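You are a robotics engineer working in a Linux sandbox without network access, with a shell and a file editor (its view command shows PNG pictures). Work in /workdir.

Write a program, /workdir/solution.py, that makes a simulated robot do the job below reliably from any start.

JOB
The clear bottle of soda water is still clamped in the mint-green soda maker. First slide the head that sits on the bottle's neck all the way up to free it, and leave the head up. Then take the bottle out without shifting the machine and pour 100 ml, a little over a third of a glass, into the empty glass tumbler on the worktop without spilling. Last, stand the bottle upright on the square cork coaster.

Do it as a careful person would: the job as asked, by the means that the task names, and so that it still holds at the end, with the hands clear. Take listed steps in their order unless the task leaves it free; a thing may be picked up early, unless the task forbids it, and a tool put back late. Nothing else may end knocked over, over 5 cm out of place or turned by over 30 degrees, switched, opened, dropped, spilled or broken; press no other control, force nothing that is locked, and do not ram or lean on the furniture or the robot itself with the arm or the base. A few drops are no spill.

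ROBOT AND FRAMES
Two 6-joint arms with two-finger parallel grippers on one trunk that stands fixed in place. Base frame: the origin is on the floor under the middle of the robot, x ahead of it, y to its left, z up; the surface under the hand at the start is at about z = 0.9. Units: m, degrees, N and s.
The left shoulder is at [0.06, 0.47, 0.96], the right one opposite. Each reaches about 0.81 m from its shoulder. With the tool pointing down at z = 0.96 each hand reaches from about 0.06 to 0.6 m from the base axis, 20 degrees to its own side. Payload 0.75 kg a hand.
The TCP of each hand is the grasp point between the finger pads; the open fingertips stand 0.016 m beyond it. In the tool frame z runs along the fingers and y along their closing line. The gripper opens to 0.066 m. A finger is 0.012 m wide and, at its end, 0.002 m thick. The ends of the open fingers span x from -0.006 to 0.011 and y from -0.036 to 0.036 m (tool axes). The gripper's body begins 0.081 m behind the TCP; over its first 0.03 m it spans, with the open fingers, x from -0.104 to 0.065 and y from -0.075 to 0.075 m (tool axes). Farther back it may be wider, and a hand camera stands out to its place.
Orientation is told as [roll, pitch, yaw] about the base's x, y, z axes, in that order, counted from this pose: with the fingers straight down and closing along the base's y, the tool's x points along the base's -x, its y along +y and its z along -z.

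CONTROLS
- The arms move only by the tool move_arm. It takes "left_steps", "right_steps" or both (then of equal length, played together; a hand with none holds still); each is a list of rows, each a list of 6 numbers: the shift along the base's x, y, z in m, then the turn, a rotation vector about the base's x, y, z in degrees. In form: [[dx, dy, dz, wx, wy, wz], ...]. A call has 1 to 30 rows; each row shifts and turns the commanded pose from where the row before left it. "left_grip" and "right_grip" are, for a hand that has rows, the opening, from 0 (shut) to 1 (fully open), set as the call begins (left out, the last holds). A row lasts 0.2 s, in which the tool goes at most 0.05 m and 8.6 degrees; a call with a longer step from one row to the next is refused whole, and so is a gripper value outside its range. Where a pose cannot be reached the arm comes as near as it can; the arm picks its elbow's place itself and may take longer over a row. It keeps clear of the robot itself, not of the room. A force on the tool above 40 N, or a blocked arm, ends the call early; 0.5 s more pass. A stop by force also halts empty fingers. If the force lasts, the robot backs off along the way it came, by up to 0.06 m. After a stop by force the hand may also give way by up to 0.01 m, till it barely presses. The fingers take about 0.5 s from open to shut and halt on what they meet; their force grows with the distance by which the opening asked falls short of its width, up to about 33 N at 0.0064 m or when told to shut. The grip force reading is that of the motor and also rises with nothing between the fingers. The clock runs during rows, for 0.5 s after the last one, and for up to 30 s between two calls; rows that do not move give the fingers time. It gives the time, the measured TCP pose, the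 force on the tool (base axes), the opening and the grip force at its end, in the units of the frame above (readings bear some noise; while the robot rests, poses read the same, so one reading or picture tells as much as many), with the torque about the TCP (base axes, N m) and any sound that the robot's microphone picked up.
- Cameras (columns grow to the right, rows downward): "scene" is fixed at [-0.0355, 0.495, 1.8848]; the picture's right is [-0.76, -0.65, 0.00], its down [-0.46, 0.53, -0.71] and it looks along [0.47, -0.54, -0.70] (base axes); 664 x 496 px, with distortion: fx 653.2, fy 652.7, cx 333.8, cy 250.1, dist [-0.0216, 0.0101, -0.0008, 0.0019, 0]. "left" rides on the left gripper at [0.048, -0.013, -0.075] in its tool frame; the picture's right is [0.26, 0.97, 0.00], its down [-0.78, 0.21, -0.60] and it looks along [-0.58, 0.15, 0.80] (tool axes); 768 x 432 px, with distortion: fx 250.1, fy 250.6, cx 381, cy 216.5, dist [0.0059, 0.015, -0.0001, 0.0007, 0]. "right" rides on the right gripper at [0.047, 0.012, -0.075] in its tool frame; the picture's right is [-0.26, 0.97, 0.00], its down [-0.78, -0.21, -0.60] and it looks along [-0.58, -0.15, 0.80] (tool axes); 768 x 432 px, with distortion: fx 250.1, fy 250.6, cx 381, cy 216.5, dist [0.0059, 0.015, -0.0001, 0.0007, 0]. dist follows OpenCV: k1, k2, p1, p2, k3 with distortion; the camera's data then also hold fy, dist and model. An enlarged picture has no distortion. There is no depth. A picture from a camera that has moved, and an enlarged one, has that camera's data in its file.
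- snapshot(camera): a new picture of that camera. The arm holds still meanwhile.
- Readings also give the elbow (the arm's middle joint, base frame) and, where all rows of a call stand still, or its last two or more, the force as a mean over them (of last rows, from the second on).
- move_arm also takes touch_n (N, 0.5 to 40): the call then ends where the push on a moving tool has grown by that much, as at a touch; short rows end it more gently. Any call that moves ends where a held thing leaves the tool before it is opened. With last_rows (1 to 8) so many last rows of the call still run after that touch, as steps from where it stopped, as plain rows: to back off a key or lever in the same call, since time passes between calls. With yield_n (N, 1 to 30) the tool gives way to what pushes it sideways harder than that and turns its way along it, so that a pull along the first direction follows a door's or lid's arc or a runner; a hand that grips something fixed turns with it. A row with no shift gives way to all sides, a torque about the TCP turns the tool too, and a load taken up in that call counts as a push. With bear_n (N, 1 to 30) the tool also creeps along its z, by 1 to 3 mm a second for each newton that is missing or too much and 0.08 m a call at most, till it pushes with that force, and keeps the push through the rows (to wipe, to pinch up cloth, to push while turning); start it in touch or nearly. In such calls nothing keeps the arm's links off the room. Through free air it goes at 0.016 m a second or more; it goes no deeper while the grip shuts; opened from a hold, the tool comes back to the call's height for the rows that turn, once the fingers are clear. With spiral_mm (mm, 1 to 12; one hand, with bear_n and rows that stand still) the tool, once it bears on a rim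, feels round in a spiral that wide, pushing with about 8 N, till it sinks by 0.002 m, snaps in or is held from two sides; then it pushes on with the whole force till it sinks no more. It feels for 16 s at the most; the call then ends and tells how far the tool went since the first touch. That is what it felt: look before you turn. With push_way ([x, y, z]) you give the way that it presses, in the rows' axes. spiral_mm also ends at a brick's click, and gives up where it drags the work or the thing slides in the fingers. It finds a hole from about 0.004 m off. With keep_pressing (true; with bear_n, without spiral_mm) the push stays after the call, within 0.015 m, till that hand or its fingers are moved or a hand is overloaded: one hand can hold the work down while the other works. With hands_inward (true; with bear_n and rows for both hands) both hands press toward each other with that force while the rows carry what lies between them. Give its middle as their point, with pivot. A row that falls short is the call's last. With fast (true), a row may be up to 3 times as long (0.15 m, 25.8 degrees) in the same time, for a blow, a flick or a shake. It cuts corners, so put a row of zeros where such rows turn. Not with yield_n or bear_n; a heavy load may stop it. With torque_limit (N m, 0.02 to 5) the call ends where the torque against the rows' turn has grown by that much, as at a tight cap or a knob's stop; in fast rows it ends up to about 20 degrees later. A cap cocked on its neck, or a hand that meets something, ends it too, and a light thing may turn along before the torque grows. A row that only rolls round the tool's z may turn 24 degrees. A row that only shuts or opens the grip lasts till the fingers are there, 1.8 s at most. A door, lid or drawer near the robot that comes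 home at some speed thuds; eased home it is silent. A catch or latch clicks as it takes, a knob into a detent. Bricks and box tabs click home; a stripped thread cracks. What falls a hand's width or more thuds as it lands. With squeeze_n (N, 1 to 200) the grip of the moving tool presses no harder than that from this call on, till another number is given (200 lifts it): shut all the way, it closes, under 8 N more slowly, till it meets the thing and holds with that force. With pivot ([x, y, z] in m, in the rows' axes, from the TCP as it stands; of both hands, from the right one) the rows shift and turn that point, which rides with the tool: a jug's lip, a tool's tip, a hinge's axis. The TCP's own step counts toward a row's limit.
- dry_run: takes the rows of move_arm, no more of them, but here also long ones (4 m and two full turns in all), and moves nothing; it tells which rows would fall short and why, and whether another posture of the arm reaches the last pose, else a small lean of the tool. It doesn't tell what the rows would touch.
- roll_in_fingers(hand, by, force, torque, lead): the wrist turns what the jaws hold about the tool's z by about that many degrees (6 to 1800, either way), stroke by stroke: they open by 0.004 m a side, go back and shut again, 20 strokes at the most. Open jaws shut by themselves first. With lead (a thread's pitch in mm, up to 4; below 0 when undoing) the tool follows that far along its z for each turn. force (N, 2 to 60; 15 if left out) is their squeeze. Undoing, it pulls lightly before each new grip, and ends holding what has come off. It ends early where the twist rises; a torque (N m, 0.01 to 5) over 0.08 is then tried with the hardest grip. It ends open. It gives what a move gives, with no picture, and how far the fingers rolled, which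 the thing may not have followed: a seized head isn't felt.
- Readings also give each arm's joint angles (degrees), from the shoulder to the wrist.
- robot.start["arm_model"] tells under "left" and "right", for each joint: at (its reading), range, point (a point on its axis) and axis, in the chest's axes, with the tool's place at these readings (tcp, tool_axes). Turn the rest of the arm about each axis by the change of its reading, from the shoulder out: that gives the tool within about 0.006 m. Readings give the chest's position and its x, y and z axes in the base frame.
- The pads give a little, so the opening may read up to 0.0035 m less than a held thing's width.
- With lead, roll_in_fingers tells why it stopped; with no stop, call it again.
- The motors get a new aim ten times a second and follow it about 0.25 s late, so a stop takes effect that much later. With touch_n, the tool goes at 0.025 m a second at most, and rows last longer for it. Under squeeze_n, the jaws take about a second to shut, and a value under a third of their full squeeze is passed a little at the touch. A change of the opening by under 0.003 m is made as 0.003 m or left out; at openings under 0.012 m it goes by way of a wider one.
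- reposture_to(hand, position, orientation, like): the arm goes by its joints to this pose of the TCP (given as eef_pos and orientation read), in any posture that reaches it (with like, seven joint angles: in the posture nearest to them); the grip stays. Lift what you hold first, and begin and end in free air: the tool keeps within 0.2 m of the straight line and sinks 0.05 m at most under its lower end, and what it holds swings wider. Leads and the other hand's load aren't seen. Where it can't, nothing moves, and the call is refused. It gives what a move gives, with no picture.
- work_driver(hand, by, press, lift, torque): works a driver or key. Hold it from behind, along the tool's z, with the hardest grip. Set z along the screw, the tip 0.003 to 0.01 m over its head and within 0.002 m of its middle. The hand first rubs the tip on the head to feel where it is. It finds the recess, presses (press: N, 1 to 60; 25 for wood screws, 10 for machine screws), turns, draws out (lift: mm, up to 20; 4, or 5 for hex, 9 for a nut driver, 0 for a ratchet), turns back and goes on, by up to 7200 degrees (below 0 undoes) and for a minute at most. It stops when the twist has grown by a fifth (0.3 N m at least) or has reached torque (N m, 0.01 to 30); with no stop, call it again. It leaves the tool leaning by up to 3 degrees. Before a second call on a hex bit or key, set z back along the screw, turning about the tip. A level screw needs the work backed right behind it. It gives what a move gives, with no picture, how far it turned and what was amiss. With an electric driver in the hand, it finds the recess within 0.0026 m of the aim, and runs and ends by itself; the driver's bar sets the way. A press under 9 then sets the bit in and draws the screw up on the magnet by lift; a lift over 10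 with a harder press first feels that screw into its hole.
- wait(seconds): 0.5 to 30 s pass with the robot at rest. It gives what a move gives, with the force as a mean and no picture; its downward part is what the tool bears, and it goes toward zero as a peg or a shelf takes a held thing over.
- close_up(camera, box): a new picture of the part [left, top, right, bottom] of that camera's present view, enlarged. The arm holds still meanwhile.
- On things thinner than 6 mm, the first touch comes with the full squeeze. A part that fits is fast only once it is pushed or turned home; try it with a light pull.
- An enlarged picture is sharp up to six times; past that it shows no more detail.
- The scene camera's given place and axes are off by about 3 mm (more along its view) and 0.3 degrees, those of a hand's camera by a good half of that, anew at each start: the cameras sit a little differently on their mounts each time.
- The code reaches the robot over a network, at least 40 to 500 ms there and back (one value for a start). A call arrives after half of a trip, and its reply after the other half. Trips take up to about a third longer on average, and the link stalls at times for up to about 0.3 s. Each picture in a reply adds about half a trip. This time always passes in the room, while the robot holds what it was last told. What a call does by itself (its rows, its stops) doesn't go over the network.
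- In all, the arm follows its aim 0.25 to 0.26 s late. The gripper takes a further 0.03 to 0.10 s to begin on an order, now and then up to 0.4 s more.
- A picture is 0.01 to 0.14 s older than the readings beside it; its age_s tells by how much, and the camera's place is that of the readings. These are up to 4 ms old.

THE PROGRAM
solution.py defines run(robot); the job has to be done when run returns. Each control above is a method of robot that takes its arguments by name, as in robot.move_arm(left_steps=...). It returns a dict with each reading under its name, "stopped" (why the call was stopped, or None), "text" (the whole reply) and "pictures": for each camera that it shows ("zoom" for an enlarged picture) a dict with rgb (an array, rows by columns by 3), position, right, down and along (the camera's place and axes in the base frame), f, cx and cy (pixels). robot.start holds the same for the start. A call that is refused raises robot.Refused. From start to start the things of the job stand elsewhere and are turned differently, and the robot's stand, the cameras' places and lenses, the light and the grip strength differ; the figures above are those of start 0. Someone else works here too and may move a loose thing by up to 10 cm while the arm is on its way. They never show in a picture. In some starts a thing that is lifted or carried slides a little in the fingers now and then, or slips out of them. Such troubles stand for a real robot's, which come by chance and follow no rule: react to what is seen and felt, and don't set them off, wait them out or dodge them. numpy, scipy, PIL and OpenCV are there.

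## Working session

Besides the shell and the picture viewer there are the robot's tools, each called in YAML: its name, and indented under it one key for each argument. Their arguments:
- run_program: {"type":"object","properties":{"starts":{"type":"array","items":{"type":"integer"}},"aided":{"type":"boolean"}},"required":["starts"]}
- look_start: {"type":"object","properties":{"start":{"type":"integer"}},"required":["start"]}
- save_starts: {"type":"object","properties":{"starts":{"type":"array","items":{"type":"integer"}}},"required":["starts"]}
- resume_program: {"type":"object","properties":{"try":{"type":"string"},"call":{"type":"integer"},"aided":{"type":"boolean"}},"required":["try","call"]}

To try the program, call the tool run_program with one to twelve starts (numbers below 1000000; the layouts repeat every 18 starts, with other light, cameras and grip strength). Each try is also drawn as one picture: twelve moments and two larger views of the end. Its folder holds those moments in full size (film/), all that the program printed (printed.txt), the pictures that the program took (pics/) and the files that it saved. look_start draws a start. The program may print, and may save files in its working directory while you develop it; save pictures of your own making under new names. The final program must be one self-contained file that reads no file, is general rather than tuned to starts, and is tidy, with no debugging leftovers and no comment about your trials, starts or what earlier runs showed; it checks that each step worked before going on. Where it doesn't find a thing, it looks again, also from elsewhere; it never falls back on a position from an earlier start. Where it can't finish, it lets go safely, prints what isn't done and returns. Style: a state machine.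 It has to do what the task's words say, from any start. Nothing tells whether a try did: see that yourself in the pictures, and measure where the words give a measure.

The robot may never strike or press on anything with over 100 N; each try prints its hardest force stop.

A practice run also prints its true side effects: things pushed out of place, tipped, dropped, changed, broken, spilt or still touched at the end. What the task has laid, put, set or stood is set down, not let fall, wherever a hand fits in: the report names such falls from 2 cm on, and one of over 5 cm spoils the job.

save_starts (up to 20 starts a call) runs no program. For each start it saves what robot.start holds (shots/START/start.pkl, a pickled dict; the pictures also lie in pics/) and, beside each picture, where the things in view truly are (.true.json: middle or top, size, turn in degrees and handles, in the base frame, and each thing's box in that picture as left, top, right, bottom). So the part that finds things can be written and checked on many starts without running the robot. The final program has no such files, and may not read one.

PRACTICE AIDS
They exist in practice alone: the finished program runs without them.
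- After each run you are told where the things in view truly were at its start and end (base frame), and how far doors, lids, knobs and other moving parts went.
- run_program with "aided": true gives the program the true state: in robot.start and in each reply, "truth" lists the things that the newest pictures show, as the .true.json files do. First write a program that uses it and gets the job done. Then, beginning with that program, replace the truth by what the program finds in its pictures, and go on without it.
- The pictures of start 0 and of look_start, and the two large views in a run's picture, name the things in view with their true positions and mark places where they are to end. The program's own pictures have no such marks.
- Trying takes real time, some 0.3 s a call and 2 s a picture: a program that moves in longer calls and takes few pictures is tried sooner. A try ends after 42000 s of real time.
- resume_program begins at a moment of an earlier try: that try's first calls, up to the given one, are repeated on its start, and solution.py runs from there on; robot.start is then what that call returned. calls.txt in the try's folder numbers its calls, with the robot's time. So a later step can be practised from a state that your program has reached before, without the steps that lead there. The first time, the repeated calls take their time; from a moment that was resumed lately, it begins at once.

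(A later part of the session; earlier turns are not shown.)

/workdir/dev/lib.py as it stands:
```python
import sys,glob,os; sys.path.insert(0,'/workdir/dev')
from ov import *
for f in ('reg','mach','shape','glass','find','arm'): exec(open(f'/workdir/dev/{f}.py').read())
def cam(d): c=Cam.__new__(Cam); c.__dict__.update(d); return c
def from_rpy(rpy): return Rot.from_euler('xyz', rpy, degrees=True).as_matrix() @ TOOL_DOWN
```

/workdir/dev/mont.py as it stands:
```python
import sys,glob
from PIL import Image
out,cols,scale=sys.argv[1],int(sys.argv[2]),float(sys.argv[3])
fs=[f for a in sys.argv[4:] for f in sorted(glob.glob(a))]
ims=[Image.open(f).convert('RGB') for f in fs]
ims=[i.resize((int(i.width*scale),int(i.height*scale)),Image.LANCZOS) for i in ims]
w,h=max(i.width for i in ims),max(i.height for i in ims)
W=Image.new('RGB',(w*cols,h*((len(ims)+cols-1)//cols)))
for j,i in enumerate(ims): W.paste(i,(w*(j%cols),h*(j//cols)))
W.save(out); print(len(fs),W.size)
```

run_program:
  starts: [2024,2025,2026,2027,2028,2029,2030,2031,2032,2033,2034,2035]

```text
start 2024: the program ran to its end; ended at 303 s after 153 calls; force stops 0; side effects: none; picture: runs/042_start2024/film.png
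truly, at the start (base frame, m): soda maker head middle [0.561, 0.15, 1.139], slid to 0.055 (shut 0.0, open 0.055); soda bottle middle [0.561, 0.165, 1.01], turned 90.0 degrees; tumbler middle [0.421, -0.05, 0.95], turned 54.0 degrees; cork coaster middle [0.425, -0.249, 0.902], turned 143.0 degrees; kitchen scale tare button middle [0.424, 0.255, 0.919], slid to -0.0 (shut 0.0, open 0.002); kitchen scale middle [0.51, 0.31, 0.909], turned -90.0 degrees; stand mixer beater middle [0.6, 0.7, 1.031], turned to 0.0 degrees (shut 0.0, open 180.0); mixer bowl middle [0.6, 0.682, 1.016], turned -90.0 degrees; stand mixer head middle [0.681, 0.7, 1.186], turned to -0.0 degrees (shut 0.0, open 50.0); slow cooker heat dial middle [0.593, -0.2, 0.952], turned to 210.0 degrees (shut 210.0, open 0.0)
truly, at the end (base frame, m): soda maker head middle [0.562, 0.151, 1.194], slid to 0.0 (shut 0.0, open 0.055); soda bottle middle [0.423, -0.244, 0.999], turned 57.0 degrees; tumbler middle [0.421, -0.05, 0.95], turned 54.0 degrees; cork coaster middle [0.425, -0.249, 0.902], turned 143.0 degrees; kitchen scale tare button middle [0.424, 0.255, 0.919], slid to -0.0 (shut 0.0, open 0.002); kitchen scale middle [0.51, 0.311, 0.909], turned -90.0 degrees; soda gas button middle [0.562, 0.051, 1.234], slid to -0.0 (shut 0.0, open 0.003); slow cooker heat dial middle [0.593, -0.2, 0.952], turned to 210.0 degrees (shut 210.0, open 0.0); soda maker middle [0.562, 0.116, 1.065], turned -180.0 degrees; slow cooker lid middle [0.723, -0.2, 1.105], turned -90.0 degrees
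truly, parts that move: soda maker head slides from 0 (shut) to 55 (open) mm: 55 at the start, -0 to 55 on the way, 0 at the end; kitchen scale tare button slides from 0 (shut) to 2 (open) mm: -0 at the start, -0 to -0 on the way, -0 at the end; stand mixer beater turns from 0 (shut) to 180 (open) degrees: 0 at the start, 0 to 0 on the way, 0 at the end; stand mixer head turns from 0 (shut) to 50 (open) degrees: -0 at the start, -0 to -0 on the way, -0 at the end; slow cooker heat dial turns from 210 (shut) to 0 (open) degrees: 210 at the start, 210 to 210 on the way, 210 at the end; soda gas button slides from 0 (shut) to 3 (open) mm: -0 at the start, -0 to -0 on the way, -0 at the end; napkin drawer slides from 0 (shut) to 350 (open) mm: 0 at the start, 0 to 0 on the way, 0 at the end
Done, with 96 ml in the tumbler.

start 2025: the program ran to its end; ended at 265 s after 145 calls; force stops 0; side effects: none; picture: runs/042_start2025/film.png
truly, at the start (base frame, m): soda maker head middle [0.511, 0.15, 1.139], slid to 0.055 (shut 0.0, open 0.055); soda bottle middle [0.511, 0.165, 1.01], turned 90.0 degrees; tumbler middle [0.367, -0.123, 0.95], turned -108.0 degrees; cork coaster middle [0.401, -0.316, 0.902], turned -19.0 degrees; kitchen scale tare button middle [0.374, 0.255, 0.919], slid to -0.0 (shut 0.0, open 0.002); kitchen scale middle [0.46, 0.31, 0.909], turned -90.0 degrees; stand mixer beater middle [0.55, 0.7, 1.031], turned to 0.0 degrees (shut 0.0, open 180.0); mixer bowl middle [0.55, 0.682, 1.016], turned -90.0 degrees; stand mixer head middle [0.631, 0.7, 1.186], turned to -0.0 degrees (shut 0.0, open 50.0); slow cooker heat dial middle [0.543, -0.2, 0.952], turned to 210.0 degrees (shut 210.0, open 0.0); sandwich press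 plate middle [0.643, -0.65, 0.993], turned to -0.0 degrees (shut 0.0, open 100.0); sandwich press switch middle [0.529, -0.76, 0.928], turned to -7.0 degrees (shut -7.0, open 7.0)
truly, at the end (base frame, m): soda maker head middle [0.511, 0.151, 1.194], slid to 0.0 (shut 0.0, open 0.055); soda bottle middle [0.4, -0.314, 0.999], turned 47.0 degrees; tumbler middle [0.367, -0.123, 0.95], turned -108.0 degrees; cork coaster middle [0.401, -0.316, 0.902], turned -19.0 degrees; kitchen scale tare button middle [0.374, 0.255, 0.919], slid to -0.0 (shut 0.0, open 0.002); kitchen scale middle [0.46, 0.31, 0.909], turned -90.0 degrees; soda gas button middle [0.512, 0.051, 1.234], slid to -0.0 (shut 0.0, open 0.003); slow cooker heat dial middle [0.543, -0.2, 0.952], turned to 210.0 degrees (shut 210.0, open 0.0); soda maker middle [0.511, 0.116, 1.065], turned -180.0 degrees; slow cooker lid middle [0.673, -0.2, 1.105], turned -90.0 degrees; slow cooker middle [0.673, -0.2, 0.99], turned -90.0 degrees
truly, parts that move: soda maker head slides from 0 (shut) to 55 (open) mm: 55 at the start, -0 to 55 on the way, 0 at the end; kitchen scale tare button slides from 0 (shut) to 2 (open) mm: -0 at the start, -0 to -0 on the way, -0 at the end; stand mixer beater turns from 0 (shut) to 180 (open) degrees: 0 at the start, 0 to 0 on the way, 0 at the end; stand mixer head turns from 0 (shut) to 50 (open) degrees: -0 at the start, -0 to -0 on the way, -0 at the end; slow cooker heat dial turns from 210 (shut) to 0 (open) degrees: 210 at the start, 210 to 210 on the way, 210 at the end; sandwich press plate turns from 0 (shut) to 100 (open) degrees: -0 at the start, -0 to -0 on the way, -0 at the end; sandwich press switch turns from -7 (shut) to 7 (open) degrees: -7 at the start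, -7 to -7 on the way, -7 at the end; soda gas button slides from 0 (shut) to 3 (open) mm: -0 at the start, -0 to -0 on the way, -0 at the end
Done, with 96 ml in the tumbler.

start 2026: the program ran to its end; ended at 282 s after 142 calls; force stops 0; side effects: none; picture: runs/042_start2026/film.png
truly, at the start (base frame, m): soda maker head middle [0.561, 0.25, 1.139], slid to 0.055 (shut 0.0, open 0.055); soda bottle middle [0.561, 0.265, 1.01], turned 90.0 degrees; tumbler middle [0.441, 0.06, 0.95], turned -120.0 degrees; cork coaster middle [0.484, -0.124, 0.902], turned 131.0 degrees; kitchen scale middle [0.51, 0.41, 0.909], turned -90.0 degrees; sandwich press switch middle [0.579, -0.66, 0.928], turned to -7.0 degrees (shut -7.0, open 7.0); soda gas button middle [0.561, 0.15, 1.234], slid to -0.0 (shut 0.0, open 0.003); soda maker middle [0.561, 0.215, 1.065], turned -180.0 degrees; sandwich press plate middle [0.693, -0.55, 0.993], turned to -0.0 degrees (shut 0.0, open 100.0)
truly, at the end (base frame, m): soda maker head middle [0.559, 0.253, 1.194], slid to 0.0 (shut 0.0, open 0.055); soda bottle middle [0.482, -0.116, 0.999], turned 60.0 degrees; tumbler middle [0.441, 0.06, 0.95], turned -120.0 degrees; cork coaster middle [0.484, -0.124, 0.902], turned 131.0 degrees; soda gas button middle [0.562, 0.153, 1.234], slid to -0.0 (shut 0.0, open 0.003); soda maker middle [0.56, 0.218, 1.065], turned -179.0 degrees; kitchen scale middle [0.51, 0.412, 0.909], turned -89.0 degrees; slow cooker heat dial middle [0.593, -0.1, 0.952], turned to 210.0 degrees (shut 210.0, open 0.0)
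truly, parts that move: soda maker head slides from 0 (shut) to 55 (open) mm: 55 at the start, -0 to 55 on the way, 0 at the end; sandwich press switch turns from -7 (shut) to 7 (open) degrees: -7 at the start, -7 to -7 on the way, -7 at the end; soda gas button slides from 0 (shut) to 3 (open) mm: -0 at the start, -0 to -0 on the way, -0 at the end; sandwich press plate turns from 0 (shut) to 100 (open) degrees: -0 at the start, -0 to -0 on the way, -0 at the end; slow cooker heat dial turns from 210 (shut) to 0 (open) degrees: 210 at the start, 210 to 210 on the way, 210 at the end; kitchen scale tare button slides from 0 (shut) to 2 (open) mm: -0 at the start, -0 to -0 on the way, -0 at the end; napkin drawer slides from 0 (shut) to 350 (open) mm: 0 at the start, 0 to 0 on the way, 0 at the end
Done, with 100 ml in the tumbler.

start 2027: the program ran to its end; ended at 260 s after 140 calls; force stops 0; side effects: none; picture: runs/042_start2027/film.png
truly, at the start (base frame, m): soda maker head middle [0.561, 0.25, 1.139], slid to 0.055 (shut 0.0, open 0.055); soda bottle middle [0.561, 0.265, 1.01], turned 90.0 degrees; tumbler middle [0.394, 0.063, 0.95], turned -126.0 degrees; cork coaster middle [0.467, -0.153, 0.902], turned 156.0 degrees; kitchen scale middle [0.51, 0.41, 0.909], turned -90.0 degrees; sandwich press switch middle [0.579, -0.66, 0.928], turned to -7.0 degrees (shut -7.0, open 7.0); soda gas button middle [0.561, 0.15, 1.234], slid to -0.0 (shut 0.0, open 0.003); soda maker middle [0.561, 0.215, 1.065], turned -180.0 degrees; sandwich press plate middle [0.693, -0.55, 0.993], turned to -0.0 degrees (shut 0.0, open 100.0)
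truly, at the end (base frame, m): soda maker head middle [0.562, 0.251, 1.194], slid to 0.0 (shut 0.0, open 0.055); soda bottle middle [0.47, -0.146, 0.999], turned 64.0 degrees; tumbler middle [0.394, 0.063, 0.95], turned -126.0 degrees; cork coaster middle [0.467, -0.153, 0.902], turned 156.0 degrees; kitchen scale tare button middle [0.424, 0.355, 0.919], slid to -0.0 (shut 0.0, open 0.002); soda gas button middle [0.563, 0.151, 1.234], slid to -0.0 (shut 0.0, open 0.003); soda maker middle [0.562, 0.216, 1.065], turned -180.0 degrees; kitchen scale middle [0.51, 0.411, 0.909], turned -90.0 degrees; slow cooker heat dial middle [0.593, -0.1, 0.952], turned to 210.0 degrees (shut 210.0, open 0.0)
truly, parts that move: soda maker head slides from 0 (shut) to 55 (open) mm: 55 at the start, -0 to 55 on the way, 0 at the end; sandwich press switch turns from -7 (shut) to 7 (open) degrees: -7 at the start, -7 to -7 on the way, -7 at the end; soda gas button slides from 0 (shut) to 3 (open) mm: -0 at the start, -0 to -0 on the way, -0 at the end; sandwich press plate turns from 0 (shut) to 100 (open) degrees: -0 at the start, -0 to -0 on the way, -0 at the end; kitchen scale tare button slides from 0 (shut) to 2 (open) mm: -0 at the start, -0 to -0 on the way, -0 at the end; slow cooker heat dial turns from 210 (shut) to 0 (open) degrees: 210 at the start, 210 to 210 on the way, 210 at the end; napkin drawer slides from 0 (shut) to 350 (open) mm: 0 at the start, 0 to 0 on the way, 0 at the end; essence cupboard door turns from 0 (shut) to 100 (open) degrees: 0 at the start, 0 to 0 on the way, 0 at the end
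Done, with 98 ml in the tumbler.

start 2028: the program ran to its end; ended at 291 s after 157 calls; force stops 0; side effects: none; picture: runs/042_start2028/film.png
truly, at the start (base frame, m): soda maker head middle [0.511, 0.15, 1.139], slid to 0.055 (shut 0.0, open 0.055); soda bottle middle [0.511, 0.165, 1.01], turned 90.0 degrees; tumbler middle [0.463, -0.104, 0.95], turned 136.0 degrees; cork coaster middle [0.399, -0.374, 0.902], turned 73.0 degrees; kitchen scale tare button middle [0.374, 0.255, 0.919], slid to -0.0 (shut 0.0, open 0.002); kitchen scale middle [0.46, 0.31, 0.909], turned -90.0 degrees; stand mixer beater middle [0.55, 0.7, 1.031], turned to 0.0 degrees (shut 0.0, open 180.0); mixer bowl middle [0.55, 0.682, 1.016], turned -90.0 degrees; stand mixer head middle [0.631, 0.7, 1.186], turned to -0.0 degrees (shut 0.0, open 50.0); slow cooker heat dial middle [0.543, -0.2, 0.952], turned to 210.0 degrees (shut 210.0, open 0.0); sandwich press plate middle [0.643, -0.65, 0.993], turned to -0.0 degrees (shut 0.0, open 100.0)
truly, at the end (base frame, m): soda maker head middle [0.512, 0.151, 1.194], slid to 0.0 (shut 0.0, open 0.055); soda bottle middle [0.398, -0.363, 0.999], turned 35.0 degrees; tumbler middle [0.463, -0.104, 0.95], turned 136.0 degrees; cork coaster middle [0.399, -0.374, 0.902], turned 73.0 degrees; kitchen scale tare button middle [0.374, 0.256, 0.919], slid to -0.0 (shut 0.0, open 0.002); kitchen scale middle [0.46, 0.311, 0.909], turned -90.0 degrees; soda gas button middle [0.512, 0.051, 1.234], slid to -0.0 (shut 0.0, open 0.003); slow cooker heat dial middle [0.543, -0.2, 0.952], turned to 210.0 degrees (shut 210.0, open 0.0); soda maker middle [0.512, 0.116, 1.065], turned 180.0 degrees; slow cooker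 lid middle [0.673, -0.2, 1.105], turned -90.0 degrees; slow cooker middle [0.673, -0.2, 0.99], turned -90.0 degrees
truly, parts that move: soda maker head slides from 0 (shut) to 55 (open) mm: 55 at the start, -0 to 55 on the way, 0 at the end; kitchen scale tare button slides from 0 (shut) to 2 (open) mm: -0 at the start, -0 to -0 on the way, -0 at the end; stand mixer beater turns from 0 (shut) to 180 (open) degrees: 0 at the start, 0 to 0 on the way, 0 at the end; stand mixer head turns from 0 (shut) to 50 (open) degrees: -0 at the start, -0 to -0 on the way, -0 at the end; slow cooker heat dial turns from 210 (shut) to 0 (open) degrees: 210 at the start, 210 to 210 on the way, 210 at the end; sandwich press plate turns from 0 (shut) to 100 (open) degrees: -0 at the start, -0 to -0 on the way, -0 at the end; soda gas button slides from 0 (shut) to 3 (open) mm: -0 at the start, -0 to -0 on the way, -0 at the end; napkin drawer slides from 0 (shut) to 350 (open) mm: 0 at the start, 0 to 0 on the way, 0 at the end
Done, with 98 ml in the tumbler.

start 2029: the program ran to its end; ended at 296 s after 162 calls; force stops 0; side effects: none; picture: runs/042_start2029/film.png
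truly, at the start (base frame, m): soda maker head middle [0.511, 0.15, 1.139], slid to 0.055 (shut 0.0, open 0.055); soda bottle middle [0.511, 0.165, 1.01], turned 90.0 degrees; tumbler middle [0.419, -0.113, 0.95], turned 48.0 degrees; cork coaster middle [0.427, -0.368, 0.902], turned 101.0 degrees; kitchen scale tare button middle [0.374, 0.255, 0.919], slid to -0.0 (shut 0.0, open 0.002); kitchen scale middle [0.46, 0.31, 0.909], turned -90.0 degrees; stand mixer beater middle [0.55, 0.7, 1.031], turned to 0.0 degrees (shut 0.0, open 180.0); mixer bowl middle [0.55, 0.682, 1.016], turned -90.0 degrees; stand mixer head middle [0.631, 0.7, 1.186], turned to -0.0 degrees (shut 0.0, open 50.0); slow cooker heat dial middle [0.543, -0.2, 0.952], turned to 210.0 degrees (shut 210.0, open 0.0); sandwich press plate middle [0.643, -0.65, 0.993], turned to -0.0 degrees (shut 0.0, open 100.0)
truly, at the end (base frame, m): soda maker head middle [0.511, 0.153, 1.194], slid to 0.0 (shut 0.0, open 0.055); soda bottle middle [0.428, -0.363, 0.999], turned 38.0 degrees; tumbler middle [0.419, -0.113, 0.95], turned 48.0 degrees; cork coaster middle [0.427, -0.368, 0.902], turned 101.0 degrees; kitchen scale middle [0.46, 0.312, 0.909], turned -89.0 degrees; soda gas button middle [0.513, 0.053, 1.234], slid to -0.0 (shut 0.0, open 0.003); slow cooker heat dial middle [0.543, -0.2, 0.952], turned to 210.0 degrees (shut 210.0, open 0.0); soda maker middle [0.511, 0.118, 1.065], turned -179.0 degrees; slow cooker lid middle [0.673, -0.2, 1.105], turned -90.0 degrees; slow cooker middle [0.673, -0.2, 0.99], turned -90.0 degrees
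truly, parts that move: soda maker head slides from 0 (shut) to 55 (open) mm: 55 at the start, -0 to 55 on the way, 0 at the end; kitchen scale tare button slides from 0 (shut) to 2 (open) mm: -0 at the start, -0 to -0 on the way, -0 at the end; stand mixer beater turns from 0 (shut) to 180 (open) degrees: 0 at the start, 0 to 0 on the way, 0 at the end; stand mixer head turns from 0 (shut) to 50 (open) degrees: -0 at the start, -0 to -0 on the way, -0 at the end; slow cooker heat dial turns from 210 (shut) to 0 (open) degrees: 210 at the start, 210 to 210 on the way, 210 at the end; sandwich press plate turns from 0 (shut) to 100 (open) degrees: -0 at the start, -0 to -0 on the way, -0 at the end; soda gas button slides from 0 (shut) to 3 (open) mm: -0 at the start, -0 to -0 on the way, -0 at the end; napkin drawer slides from 0 (shut) to 350 (open) mm: 0 at the start, 0 to 0 on the way, 0 at the end
Done, with 97 ml in the tumbler.

start 2030: the program ran to its end; ended at 345 s after 160 calls; force stops 0; side effects: none; picture: runs/042_start2030/film.png
truly, at the start (base frame, m): soda maker head middle [0.561, 0.2, 1.139], slid to 0.055 (shut 0.0, open 0.055); soda bottle middle [0.561, 0.215, 1.01], turned 90.0 degrees; tumbler middle [0.412, 0.068, 0.95], turned 95.0 degrees; cork coaster middle [0.451, -0.21, 0.902], turned 139.0 degrees; kitchen scale tare button middle [0.424, 0.305, 0.919], slid to -0.0 (shut 0.0, open 0.002); kitchen scale middle [0.51, 0.36, 0.909], turned -90.0 degrees; stand mixer beater middle [0.6, 0.75, 1.031], turned to 0.0 degrees (shut 0.0, open 180.0); sandwich press switch middle [0.579, -0.71, 0.928], turned to -7.0 degrees (shut -7.0, open 7.0); mixer bowl middle [0.6, 0.732, 1.016], turned -90.0 degrees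; sandwich press plate middle [0.693, -0.6, 0.993], turned to -0.0 degrees (shut 0.0, open 100.0)
truly, at the end (base frame, m): soda maker head middle [0.561, 0.201, 1.194], slid to 0.0 (shut 0.0, open 0.055); soda bottle middle [0.45, -0.206, 0.999], turned 61.0 degrees; tumbler middle [0.412, 0.068, 0.95], turned 95.0 degrees; cork coaster middle [0.451, -0.21, 0.902], turned 139.0 degrees; kitchen scale tare button middle [0.424, 0.305, 0.919], slid to -0.0 (shut 0.0, open 0.002); kitchen scale middle [0.51, 0.361, 0.909], turned -90.0 degrees; soda gas button middle [0.562, 0.101, 1.234], slid to -0.0 (shut 0.0, open 0.003); soda maker middle [0.562, 0.166, 1.065], turned -180.0 degrees; slow cooker heat dial middle [0.593, -0.15, 0.952], turned to 210.0 degrees (shut 210.0, open 0.0); slow cooker lid middle [0.723, -0.15, 1.105], turned -90.0 degrees
truly, parts that move: soda maker head slides from 0 (shut) to 55 (open) mm: 55 at the start, -0 to 55 on the way, 0 at the end; kitchen scale tare button slides from 0 (shut) to 2 (open) mm: -0 at the start, -0 to -0 on the way, -0 at the end; stand mixer beater turns from 0 (shut) to 180 (open) degrees: 0 at the start, 0 to 0 on the way, 0 at the end; sandwich press switch turns from -7 (shut) to 7 (open) degrees: -7 at the start, -7 to -7 on the way, -7 at the end; sandwich press plate turns from 0 (shut) to 100 (open) degrees: -0 at the start, -0 to -0 on the way, -0 at the end; soda gas button slides from 0 (shut) to 3 (open) mm: -0 at the start, -0 to -0 on the way, -0 at the end; slow cooker heat dial turns from 210 (shut) to 0 (open) degrees: 210 at the start, 210 to 210 on the way, 210 at the end; napkin drawer slides from 0 (shut) to 350 (open) mm: 0 at the start, 0 to 0 on the way, 0 at the end
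take_out: the left arm was stopped: stopped in row 7 (left hand): the held thing left the tool; the commanded pose is now the measured one
Done, with 103 ml in the tumbler.

start 2031: the program ran to its end; ended at 263 s after 154 calls; force stops 0; side effects: none; picture: runs/042_start2031/film.png
truly, at the start (base frame, m): soda maker head middle [0.561, 0.15, 1.139], slid to 0.055 (shut 0.0, open 0.055); soda bottle middle [0.561, 0.165, 1.01], turned 90.0 degrees; tumbler middle [0.401, -0.006, 0.95], turned 135.0 degrees; cork coaster middle [0.407, -0.194, 0.902], turned 84.0 degrees; kitchen scale tare button middle [0.424, 0.255, 0.919], slid to -0.0 (shut 0.0, open 0.002); kitchen scale middle [0.51, 0.31, 0.909], turned -90.0 degrees; stand mixer beater middle [0.6, 0.7, 1.031], turned to 0.0 degrees (shut 0.0, open 180.0); mixer bowl middle [0.6, 0.682, 1.016], turned -90.0 degrees; stand mixer head middle [0.681, 0.7, 1.186], turned to -0.0 degrees (shut 0.0, open 50.0); slow cooker heat dial middle [0.593, -0.2, 0.952], turned to 210.0 degrees (shut 210.0, open 0.0)
truly, at the end (base frame, m): soda maker head middle [0.561, 0.153, 1.194], slid to 0.0 (shut 0.0, open 0.055); soda bottle middle [0.409, -0.19, 0.999], turned 68.0 degrees; tumbler middle [0.401, -0.006, 0.95], turned 135.0 degrees; cork coaster middle [0.407, -0.194, 0.902], turned 84.0 degrees; kitchen scale tare button middle [0.425, 0.255, 0.919], slid to -0.0 (shut 0.0, open 0.002); kitchen scale middle [0.51, 0.312, 0.909], turned -89.0 degrees; soda gas button middle [0.563, 0.053, 1.234], slid to -0.0 (shut 0.0, open 0.003); slow cooker heat dial middle [0.593, -0.2, 0.952], turned to 210.0 degrees (shut 210.0, open 0.0); soda maker middle [0.562, 0.118,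 1.065], turned -179.0 degrees; slow cooker lid middle [0.723, -0.2, 1.105], turned -90.0 degrees
truly, parts that move: soda maker head slides from 0 (shut) to 55 (open) mm: 55 at the start, 0 to 55 on the way, 0 at the end; kitchen scale tare button slides from 0 (shut) to 2 (open) mm: -0 at the start, -0 to -0 on the way, -0 at the end; stand mixer beater turns from 0 (shut) to 180 (open) degrees: 0 at the start, 0 to 0 on the way, 0 at the end; stand mixer head turns from 0 (shut) to 50 (open) degrees: -0 at the start, -0 to -0 on the way, -0 at the end; slow cooker heat dial turns from 210 (shut) to 0 (open) degrees: 210 at the start, 210 to 210 on the way, 210 at the end; soda gas button slides from 0 (shut) to 3 (open) mm: -0 at the start, -0 to -0 on the way, -0 at the end; napkin drawer slides from 0 (shut) to 350 (open) mm: 0 at the start, 0 to 0 on the way, 0 at the end
Done, with 108 ml in the tumbler.

start 2032: the program ran to its end; ended at 268 s after 147 calls; force stops 0; side effects: none; picture: runs/042_start2032/film.png
truly, at the start (base frame, m): soda maker head middle [0.561, 0.15, 1.139], slid to 0.055 (shut 0.0, open 0.055); soda bottle middle [0.561, 0.165, 1.01], turned 90.0 degrees; tumbler middle [0.443, 0.007, 0.95], turned -106.0 degrees; cork coaster middle [0.513, -0.292, 0.902], turned -167.0 degrees; kitchen scale middle [0.51, 0.31, 0.909], turned -90.0 degrees; stand mixer beater middle [0.6, 0.7, 1.031], turned to 0.0 degrees (shut 0.0, open 180.0); mixer bowl middle [0.6, 0.682, 1.016], turned -90.0 degrees; stand mixer head middle [0.681, 0.7, 1.186], turned to -0.0 degrees (shut 0.0, open 50.0); slow cooker heat dial middle [0.593, -0.2, 0.952], turned to 210.0 degrees (shut 210.0, open 0.0)
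truly, at the end (base frame, m): soda maker head middle [0.56, 0.152, 1.194], slid to 0.0 (shut 0.0, open 0.055); soda bottle middle [0.512, -0.283, 0.999], turned 54.0 degrees; tumbler middle [0.443, 0.007, 0.95], turned -106.0 degrees; cork coaster middle [0.513, -0.292, 0.902], turned -167.0 degrees; kitchen scale tare button middle [0.425, 0.255, 0.919], slid to -0.0 (shut 0.0, open 0.002); kitchen scale middle [0.51, 0.312, 0.909], turned -89.0 degrees; soda gas button middle [0.563, 0.052, 1.234], slid to -0.0 (shut 0.0, open 0.003); slow cooker heat dial middle [0.593, -0.2, 0.952], turned to 210.0 degrees (shut 210.0, open 0.0); soda maker middle [0.561, 0.117, 1.065], turned -178.0 degrees; slow cooker lid middle [0.723, -0.2, 1.105], turned -90.0 degrees
truly, parts that move: soda maker head slides from 0 (shut) to 55 (open) mm: 55 at the start, -0 to 55 on the way, 0 at the end; stand mixer beater turns from 0 (shut) to 180 (open) degrees: 0 at the start, 0 to 0 on the way, 0 at the end; stand mixer head turns from 0 (shut) to 50 (open) degrees: -0 at the start, -0 to -0 on the way, -0 at the end; slow cooker heat dial turns from 210 (shut) to 0 (open) degrees: 210 at the start, 210 to 210 on the way, 210 at the end; soda gas button slides from 0 (shut) to 3 (open) mm: -0 at the start, -0 to -0 on the way, -0 at the end; kitchen scale tare button slides from 0 (shut) to 2 (open) mm: -0 at the start, -0 to -0 on the way, -0 at the end; napkin drawer slides from 0 (shut) to 350 (open) mm: 0 at the start, 0 to 0 on the way, 0 at the end; sandwich press plate turns from 0 (shut) to 100 (open) degrees: -0 at the start, -0 to -0 on the way, -0 at the end
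Done, with 98 ml in the tumbler.

start 2033: the program ran to its end; ended at 317 s after 171 calls; force stops 0; side effects: none; picture: runs/042_start2033/film.png
truly, at the start (base frame, m): soda maker head middle [0.511, 0.15, 1.139], slid to 0.055 (shut 0.0, open 0.055); soda bottle middle [0.511, 0.165, 1.01], turned 90.0 degrees; tumbler middle [0.444, -0.067, 0.95], turned -105.0 degrees; cork coaster middle [0.385, -0.319, 0.902], turned -139.0 degrees; kitchen scale tare button middle [0.374, 0.255, 0.919], slid to -0.0 (shut 0.0, open 0.002); kitchen scale middle [0.46, 0.31, 0.909], turned -90.0 degrees; stand mixer beater middle [0.55, 0.7, 1.031], turned to 0.0 degrees (shut 0.0, open 180.0); mixer bowl middle [0.55, 0.682, 1.016], turned -90.0 degrees; stand mixer head middle [0.631, 0.7, 1.186], turned to -0.0 degrees (shut 0.0, open 50.0); slow cooker heat dial middle [0.543, -0.2, 0.952], turned to 210.0 degrees (shut 210.0, open 0.0); sandwich press plate middle [0.643, -0.65, 0.993], turned to -0.0 degrees (shut 0.0, open 100.0)
truly, at the end (base frame, m): soda maker head middle [0.511, 0.15, 1.194], slid to 0.0001 (shut 0.0, open 0.055); soda bottle middle [0.378, -0.311, 0.999], turned 45.0 degrees; tumbler middle [0.444, -0.067, 0.95], turned -105.0 degrees; cork coaster middle [0.385, -0.319, 0.902], turned -139.0 degrees; kitchen scale tare button middle [0.374, 0.255, 0.919], slid to -0.0 (shut 0.0, open 0.002); kitchen scale middle [0.46, 0.31, 0.909], turned -90.0 degrees; slow cooker heat dial middle [0.543, -0.2, 0.952], turned to 210.0 degrees (shut 210.0, open 0.0); soda gas button middle [0.511, 0.05, 1.234], slid to -0.0 (shut 0.0, open 0.003); soda maker middle [0.511, 0.115, 1.065], turned -180.0 degrees; slow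 cooker lid middle [0.673, -0.2, 1.105], turned -90.0 degrees; slow cooker middle [0.673, -0.2, 0.99], turned -90.0 degrees
truly, parts that move: soda maker head slides from 0 (shut) to 55 (open) mm: 55 at the start, -0 to 55 on the way, 0.1 at the end; kitchen scale tare button slides from 0 (shut) to 2 (open) mm: -0 at the start, -0 to -0 on the way, -0 at the end; stand mixer beater turns from 0 (shut) to 180 (open) degrees: 0 at the start, 0 to 0 on the way, 0 at the end; stand mixer head turns from 0 (shut) to 50 (open) degrees: -0 at the start, -0 to -0 on the way, -0 at the end; slow cooker heat dial turns from 210 (shut) to 0 (open) degrees: 210 at the start, 210 to 210 on the way, 210 at the end; sandwich press plate turns from 0 (shut) to 100 (open) degrees: -0 at the start, -0 to -0 on the way, -0 at the end; soda gas button slides from 0 (shut) to 3 (open) mm: -0 at the start, -0 to -0 on the way, -0 at the end; napkin drawer slides from 0 (shut) to 350 (open) mm: 0 at the start, 0 to 0 on the way, 0 at the end
take_out: the bottle has slipped out of the fingers
recover: the left arm was stopped: stopped in row 1 (left hand): the held thing left the tool; the commanded pose is now the measured one
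Done, with 102 ml in the tumbler.

start 2034: the program ran to its end; ended at 266 s after 143 calls; force stops 0; side effects: none; picture: runs/042_start2034/film.png
truly, at the start (base frame, m): soda maker head middle [0.511, 0.15, 1.139], slid to 0.055 (shut 0.0, open 0.055); soda bottle middle [0.511, 0.165, 1.01], turned 90.0 degrees; tumbler middle [0.472, -0.082, 0.95], turned -30.0 degrees; cork coaster middle [0.47, -0.357, 0.902], turned 23.0 degrees; kitchen scale tare button middle [0.374, 0.255, 0.919], slid to -0.0 (shut 0.0, open 0.002); kitchen scale middle [0.46, 0.31, 0.909], turned -90.0 degrees; stand mixer beater middle [0.55, 0.7, 1.031], turned to 0.0 degrees (shut 0.0, open 180.0); mixer bowl middle [0.55, 0.682, 1.016], turned -90.0 degrees; stand mixer head middle [0.631, 0.7, 1.186], turned to -0.0 degrees (shut 0.0, open 50.0); slow cooker heat dial middle [0.543, -0.2, 0.952], turned to 210.0 degrees (shut 210.0, open 0.0); sandwich press plate middle [0.643, -0.65, 0.993], turned to -0.0 degrees (shut 0.0, open 100.0); sandwich press switch middle [0.529, -0.76, 0.928], turned to -7.0 degrees (shut -7.0, open 7.0)
truly, at the end (base frame, m): soda maker head middle [0.512, 0.151, 1.194], slid to 0.0001 (shut 0.0, open 0.055); soda bottle middle [0.467, -0.35, 0.999], turned 35.0 degrees; tumbler middle [0.472, -0.082, 0.95], turned -30.0 degrees; cork coaster middle [0.47, -0.357, 0.902], turned 23.0 degrees; kitchen scale tare button middle [0.374, 0.255, 0.919], slid to -0.0 (shut 0.0, open 0.002); kitchen scale middle [0.46, 0.31, 0.909], turned -90.0 degrees; soda gas button middle [0.512, 0.05, 1.234], slid to -0.0 (shut 0.0, open 0.003); soda maker middle [0.512, 0.115, 1.065], turned 180.0 degrees; slow cooker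 heat dial middle [0.543, -0.2, 0.952], turned to 210.0 degrees (shut 210.0, open 0.0); slow cooker lid middle [0.673, -0.2, 1.105], turned -90.0 degrees; slow cooker middle [0.673, -0.2, 0.99], turned -90.0 degrees
truly, parts that move: soda maker head slides from 0 (shut) to 55 (open) mm: 55 at the start, -0 to 55 on the way, 0.1 at the end; kitchen scale tare button slides from 0 (shut) to 2 (open) mm: -0 at the start, -0 to -0 on the way, -0 at the end; stand mixer beater turns from 0 (shut) to 180 (open) degrees: 0 at the start, 0 to 0 on the way, 0 at the end; stand mixer head turns from 0 (shut) to 50 (open) degrees: -0 at the start, -0 to -0 on the way, -0 at the end; slow cooker heat dial turns from 210 (shut) to 0 (open) degrees: 210 at the start, 210 to 210 on the way, 210 at the end; sandwich press plate turns from 0 (shut) to 100 (open) degrees: -0 at the start, -0 to -0 on the way, -0 at the end; sandwich press switch turns from -7 (shut) to 7 (open) degrees: -7 at the start, -7 to -7 on the way, -7 at the end; soda gas button slides from 0 (shut) to 3 (open) mm: -0 at the start, -0 to -0 on the way, -0 at the end
Done, with 97 ml in the tumbler.

start 2035: the program ran to its end; ended at 309 s after 152 calls; force stops 0; side effects: none; picture: runs/042_start2035/film.png
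truly, at the start (base frame, m): soda maker head middle [0.511, 0.25, 1.139], slid to 0.055 (shut 0.0, open 0.055); soda bottle middle [0.511, 0.265, 1.01], turned 90.0 degrees; tumbler middle [0.343, 0.12, 0.95], turned -27.0 degrees; cork coaster middle [0.454, -0.231, 0.902], turned -60.0 degrees; kitchen scale tare button middle [0.374, 0.355, 0.919], slid to -0.0 (shut 0.0, open 0.002); kitchen scale middle [0.46, 0.41, 0.909], turned -90.0 degrees; sandwich press switch middle [0.529, -0.66, 0.928], turned to -7.0 degrees (shut -7.0, open 7.0); sandwich press plate middle [0.643, -0.55, 0.993], turned to -0.0 degrees (shut 0.0, open 100.0); soda gas button middle [0.511, 0.15, 1.234], slid to -0.0 (shut 0.0, open 0.003); soda maker middle [0.511, 0.215, 1.065], turned -180.0 degrees; sandwich press middle [0.666, -0.55, 0.934], turned -90.0 degrees; stand mixer beater middle [0.55, 0.8, 1.031], turned to 0.0 degrees (shut 0.0, open 180.0); mixer bowl middle [0.55, 0.782, 1.016], turned -90.0 degrees
truly, at the end (base frame, m): soda maker head middle [0.512, 0.251, 1.194], slid to 0.0001 (shut 0.0, open 0.055); soda bottle middle [0.435, -0.223, 0.999], turned 39.0 degrees; tumbler middle [0.343, 0.12, 0.95], turned -27.0 degrees; cork coaster middle [0.454, -0.231, 0.902], turned -60.0 degrees; soda gas button middle [0.512, 0.151, 1.234], slid to -0.0 (shut 0.0, open 0.003); kitchen scale tare button middle [0.374, 0.356, 0.919], slid to -0.0 (shut 0.0, open 0.002); soda maker middle [0.512, 0.216, 1.065], turned -180.0 degrees; kitchen scale middle [0.46, 0.411, 0.909], turned -90.0 degrees; slow cooker heat dial middle [0.543, -0.1, 0.952], turned to 210.0 degrees (shut 210.0, open 0.0); sandwich press plate middle [0.643, -0.55, 0.993], turned to -0.0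 degrees (shut 0.0, open 100.0); slow cooker lid middle [0.673, -0.1, 1.105], turned -90.0 degrees
truly, parts that move: soda maker head slides from 0 (shut) to 55 (open) mm: 55 at the start, -0 to 55 on the way, 0.1 at the end; kitchen scale tare button slides from 0 (shut) to 2 (open) mm: -0 at the start, -0 to -0 on the way, -0 at the end; sandwich press switch turns from -7 (shut) to 7 (open) degrees: -7 at the start, -7 to -7 on the way, -7 at the end; sandwich press plate turns from 0 (shut) to 100 (open) degrees: -0 at the start, -0 to -0 on the way, -0 at the end; soda gas button slides from 0 (shut) to 3 (open) mm: -0 at the start, -0 to -0 on the way, -0 at the end; stand mixer beater turns from 0 (shut) to 180 (open) degrees: 0 at the start, 0 to 0 on the way, 0 at the end; slow cooker heat dial turns from 210 (shut) to 0 (open) degrees: 210 at the start, 210 to 210 on the way, 210 at the end; napkin drawer slides from 0 (shut) to 350 (open) mm: 0 at the start, 0 to 0 on the way, 0 at the end
Done, with 94 ml in the tumbler.
```

```bash
cd /workdir; ls runs/042_start2035/pics | grep png | tail -14 | tr '\n' ' '; tail -32 runs/042_start2035/calls.txt; python3 dev/y5.py runs/042_start20*
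```

```text
154_zoom.png 156_zoom.png 159_zoom.png 161_zoom.png 163_zoom.png 165_zoom.png 167_zoom.png 172_zoom.png 174_zoom.png 175_zoom.png 182_zoom.png 183_right.png 184_zoom.png 185_right.png 121 254.4 s move_arm
122 254.7 s close_up
123 257.7 s move_arm
124 258.0 s close_up
125 261.1 s move_arm
126 261.4 s close_up
127 264.4 s move_arm
128 264.7 s close_up
129 266.9 s move_arm
130 267.3 s close_up
131 269.3 s move_arm
132 269.6 s close_up
133 271.6 s move_arm
134 271.9 s close_up
135 275.8 s move_arm
136 276.2 s close_up
137 279.0 s move_arm
138 284.1 s move_arm
139 287.8 s move_arm
140 288.1 s close_up
141 292.6 s move_arm
142 292.9 s close_up
143 293.5 s close_up
144 296.2 s move_arm
145 297.8 s move_arm
146 300.7 s move_arm
147 303.1 s move_arm
148 306.1 s move_arm
149 306.5 s close_up
150 306.9 s snapshot
151 308.6 s close_up
152 309.1 s snapshot
2024 164_zoom.png [ 1.8 -0.2 20.7  2.4  1.3] 0.54
2025 149_zoom.png [ 2.4 -1.4  1.3  5.8 -5. ] 0.51
2026 157_zoom.png [ 0.3  4.7  3.7 -0.  -1. ] 0.55
2027 151_zoom.png [-1.1  3.7 20.1  5.5 -0.7] 0.5
2028 163_zoom.png [ 1.5 -0.3  0.7  2.  -1.9] 0.59
2029 178_zoom.png [ 0.4 -3.9  1.1  1.7 -5.5] 0.66
2030 172_zoom.png [ 0.3  2.3 -6.1  5.6  0.2] 0.46
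2031 160_zoom.png [ 2.1 -2.3 -0.7  4.8 -0.6] 0.57
2032 155_zoom.png [ 5.8  0.7 20.5  0.8  3.7] 0.49
2033 180_zoom.png [ 2.1 -1.2  3.  -0.5 -3.3] 0.51
2034 141_zoom.png [ 0.4 -2.4  3.6  0.7 -1.6] 0.56
2035 167_zoom.png [ 1.9  6.3 21.5  1.2  0.5] 0.54
```

```bash
cd /workdir && sed -n 250,312p dev/job.py >/dev/null; grep -n "def held_well" -A75 dev/job.py | cut -c1-170; grep -n "class Hold" -A45 dev/shape.py
```

```text
365:    def held_well(self):
366-        """Whether the bottle still stands high enough in the fingers."""
367-        arm, hold = self.holder, self.hold
368-        if arm.gap < 0.02:
369-            raise Halt('the bottle has slipped out of the fingers')
370-        if self.sight_mouth(arm, hold):
371-            return hold.mouth()[0] > LEAST_LIP[arm.side]
372-        return not hold.seen and hold.gap - arm.gap < 0.0015
373-
374-    def release(self):
375-        arm = self.holder
376-        arm.load, arm.load_place = 0.0, np.zeros(3)
377-        self.holder = self.hold = None
378-        arm.grip(1.0, 5)
379-
380-    def let_go(self, foot, R):
381-        """Lower the bottle till it stands there, and open the fingers."""
382-        arm, pose = self.holder, self.hold.pose(foot, R)
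383-        path = arm.path([pose], step=0.005)
384-        if path is None:
385-            raise Halt(f'the {arm.side} hand cannot lower the bottle')
386-        arm.follow(path, free=False)
387-        log(arm, 'touch', *pose)
388-        arm.bear(path[-1], 0, arm.way, 4)
389-        self.release()
390-        log(arm, 'open', *pose)
391-
392-    def hover(self, foot):
393-        """Carry the bottle to just above this place; tells the tool's axes there."""
394-        _, pose = self.neck_pose(self.holder, foot)
395-        if pose is None:
396-            raise Halt(f'the {self.holder.side} hand does not reach the place for the bottle')
397-        self.move(self.holder, self.hold.pose(foot + 0.018 * UP, pose[1]), within=0.002)
398-        log(self.holder, 'hover')
399-        return pose[1]
400-
401-    def set_down(self, foot, axes):
402-        arm = self.holder
403-        self.held_well()
404-        self.let_go(foot, axes)
405-        self.bottle = foot
406-        p, R = arm.pose()
407-        arm.go((p + 0.06 * UP - 0.02 * R[:, 2], R), step=0.015)
408-        self.go_home(arm)
409-
410-    def tilt_to(self, tilt, rate, rest=0):
411-        change, self.tilt = tilt - self.tilt, tilt
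412-        self.right.roll(-change, rate, rest)
413-
414-    def glimpse(self):
415-        return self.left.close_up_of(self.tumbler + 0.06 * UP, 0.075)
416-
417-    def trickle(self, gauge):
418-        """Tilt on in steps, so that the flow dies down as the level in the tumbler nears the portion."""
419-        gain, flowing, gap = 0.0, False, self.right.gap
420-        while self.poured + 0.15 * gain < PORTION - 3.5:
421-            if self.tilt > LAST_TILT:
422-                raise Halt('no more water comes')
423-            if abs(self.right.gap - gap) > 0.003:
424-                raise Halt('the bottle has moved in the fingers')
425-            wanted = np.clip(0.55 * (PORTION - self.poured), 4, 30)
426-            self.tilt_to(self.tilt + np.clip(gain / YIELD + (wanted - gain) / 12, 0, 2.5), 1.0, 4)
427-            self.furthest, cam = self.tilt, gauge.steadied(self.glimpse())
428-            seen = gauge.read(cam, self.poured - 6, self.poured + 65)
429-            gain = wanted * flowing if seen is None else max(seen - self.poured, 0)
430-            self.poured = self.poured + gain if seen is None else seen
431-            flowing |= gauge.stirred(cam) or gain > 3
432-            log(self.right, 'tilt %.2f seen %s poured %.1f' % (self.tilt, seen and round(seen, 1), self.poured))
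433-            if seen is None and flowing and self.poured > PORTION - 25:
434-                return
435-
436-    # States
437-
438-    def survey(self):
439-        """Find the things, and calibrate both arms against the worktop as the scene camera sees it."""
440-        left, right = self.left, self.right
50:class Hold:
51-    """How the bottle lies in a hand: its foot and axes in the tool frame."""
52-
53-    def __init__(self, pose, foot, gap):
54-        p, R = pose
55-        self.foot, self.axes = (foot - p) @ R, R.T
56-        self.seen = False       # whether its mouth showed when it was gripped
57-        self.gap = gap          # of the fingers at that time
58-
59-    def mouth(self):
60-        return self.foot + self.axes @ (BOTTLE[-1, 0] * UP)
61-
62-    def foot_at(self, pose):
63-        return pose[0] + pose[1] @ self.foot
64-
65-    def points(self, pose):
66-        return self.foot_at(pose) + BOTTLE_POINTS @ (pose[1] @ self.axes).T
67-
68-    def pose(self, place, R, local=np.zeros(3)):
69-        """The tool pose with these axes that has this point of the bottle at this place."""
70-        return place - R @ (self.foot + self.axes @ local), R
```

View /workdir/y5.png

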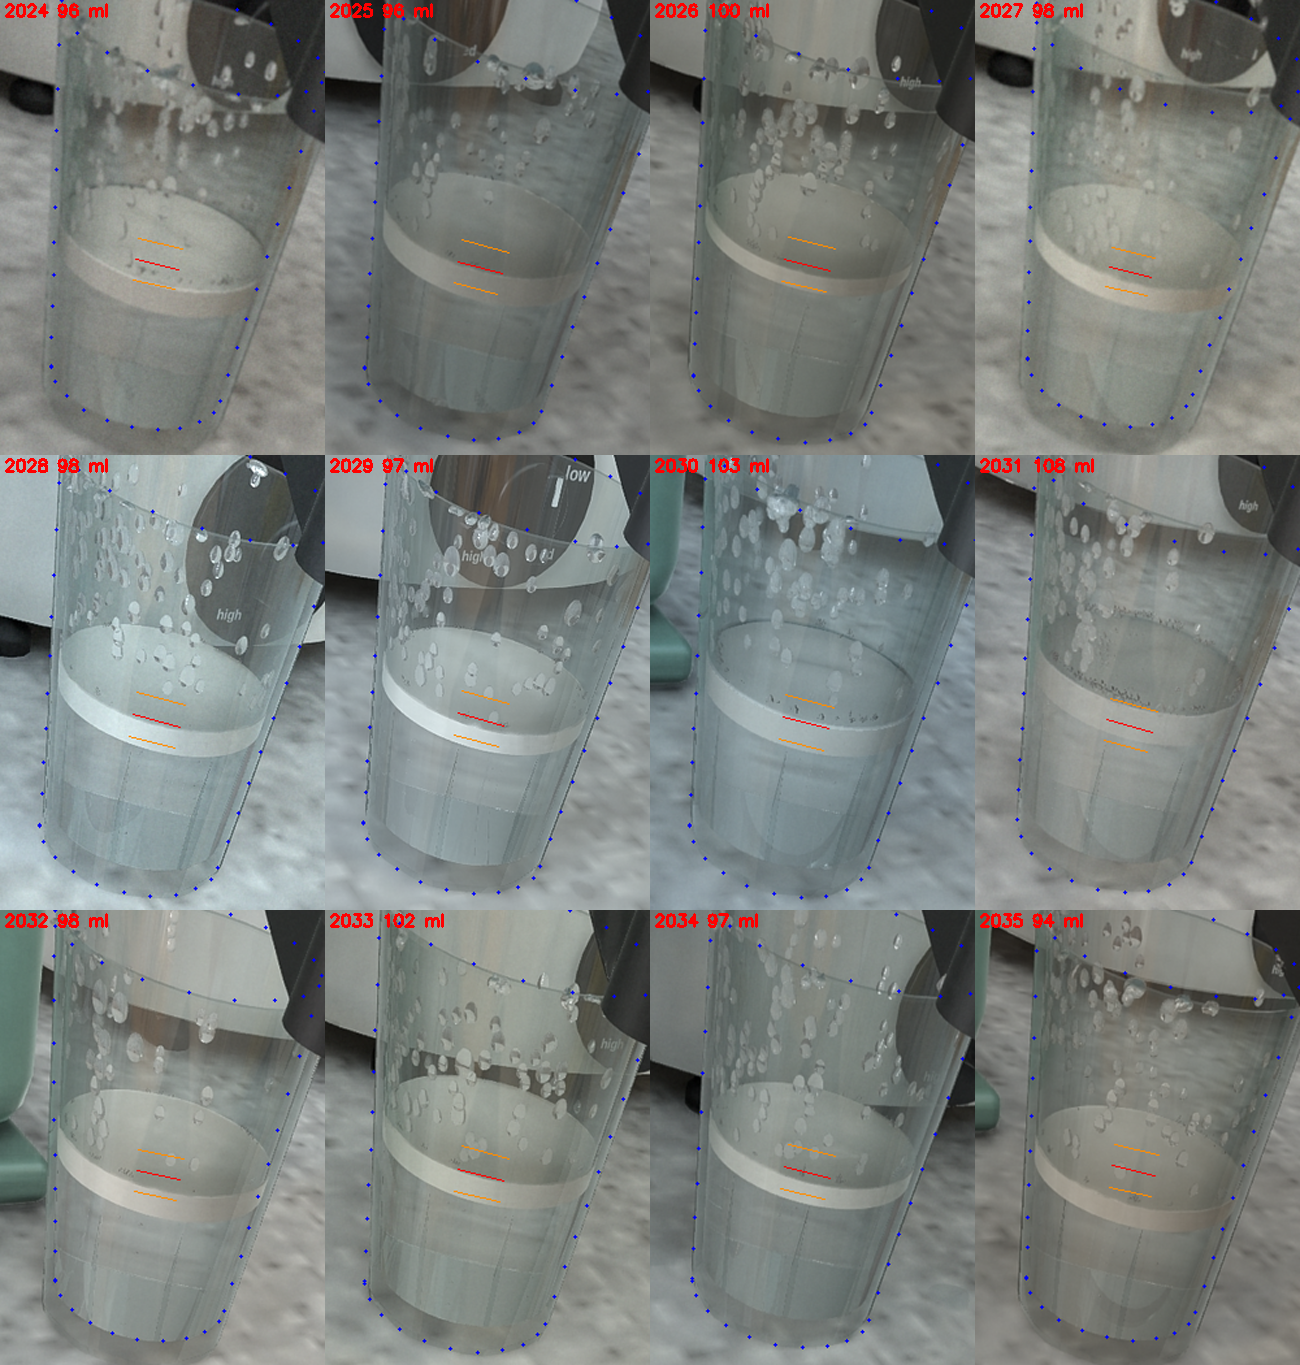

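```bash
cd /workdir && P=runs/042_start2035/pics; python3 dev/mont.py m.png 3 0.9 $P/172_zoom.png $P/174_zoom.png $P/175_zoom.png $P/182_zoom.png $P/183_right.png $P/167_zoom.png
```

```text
6 (2073, 896)
```

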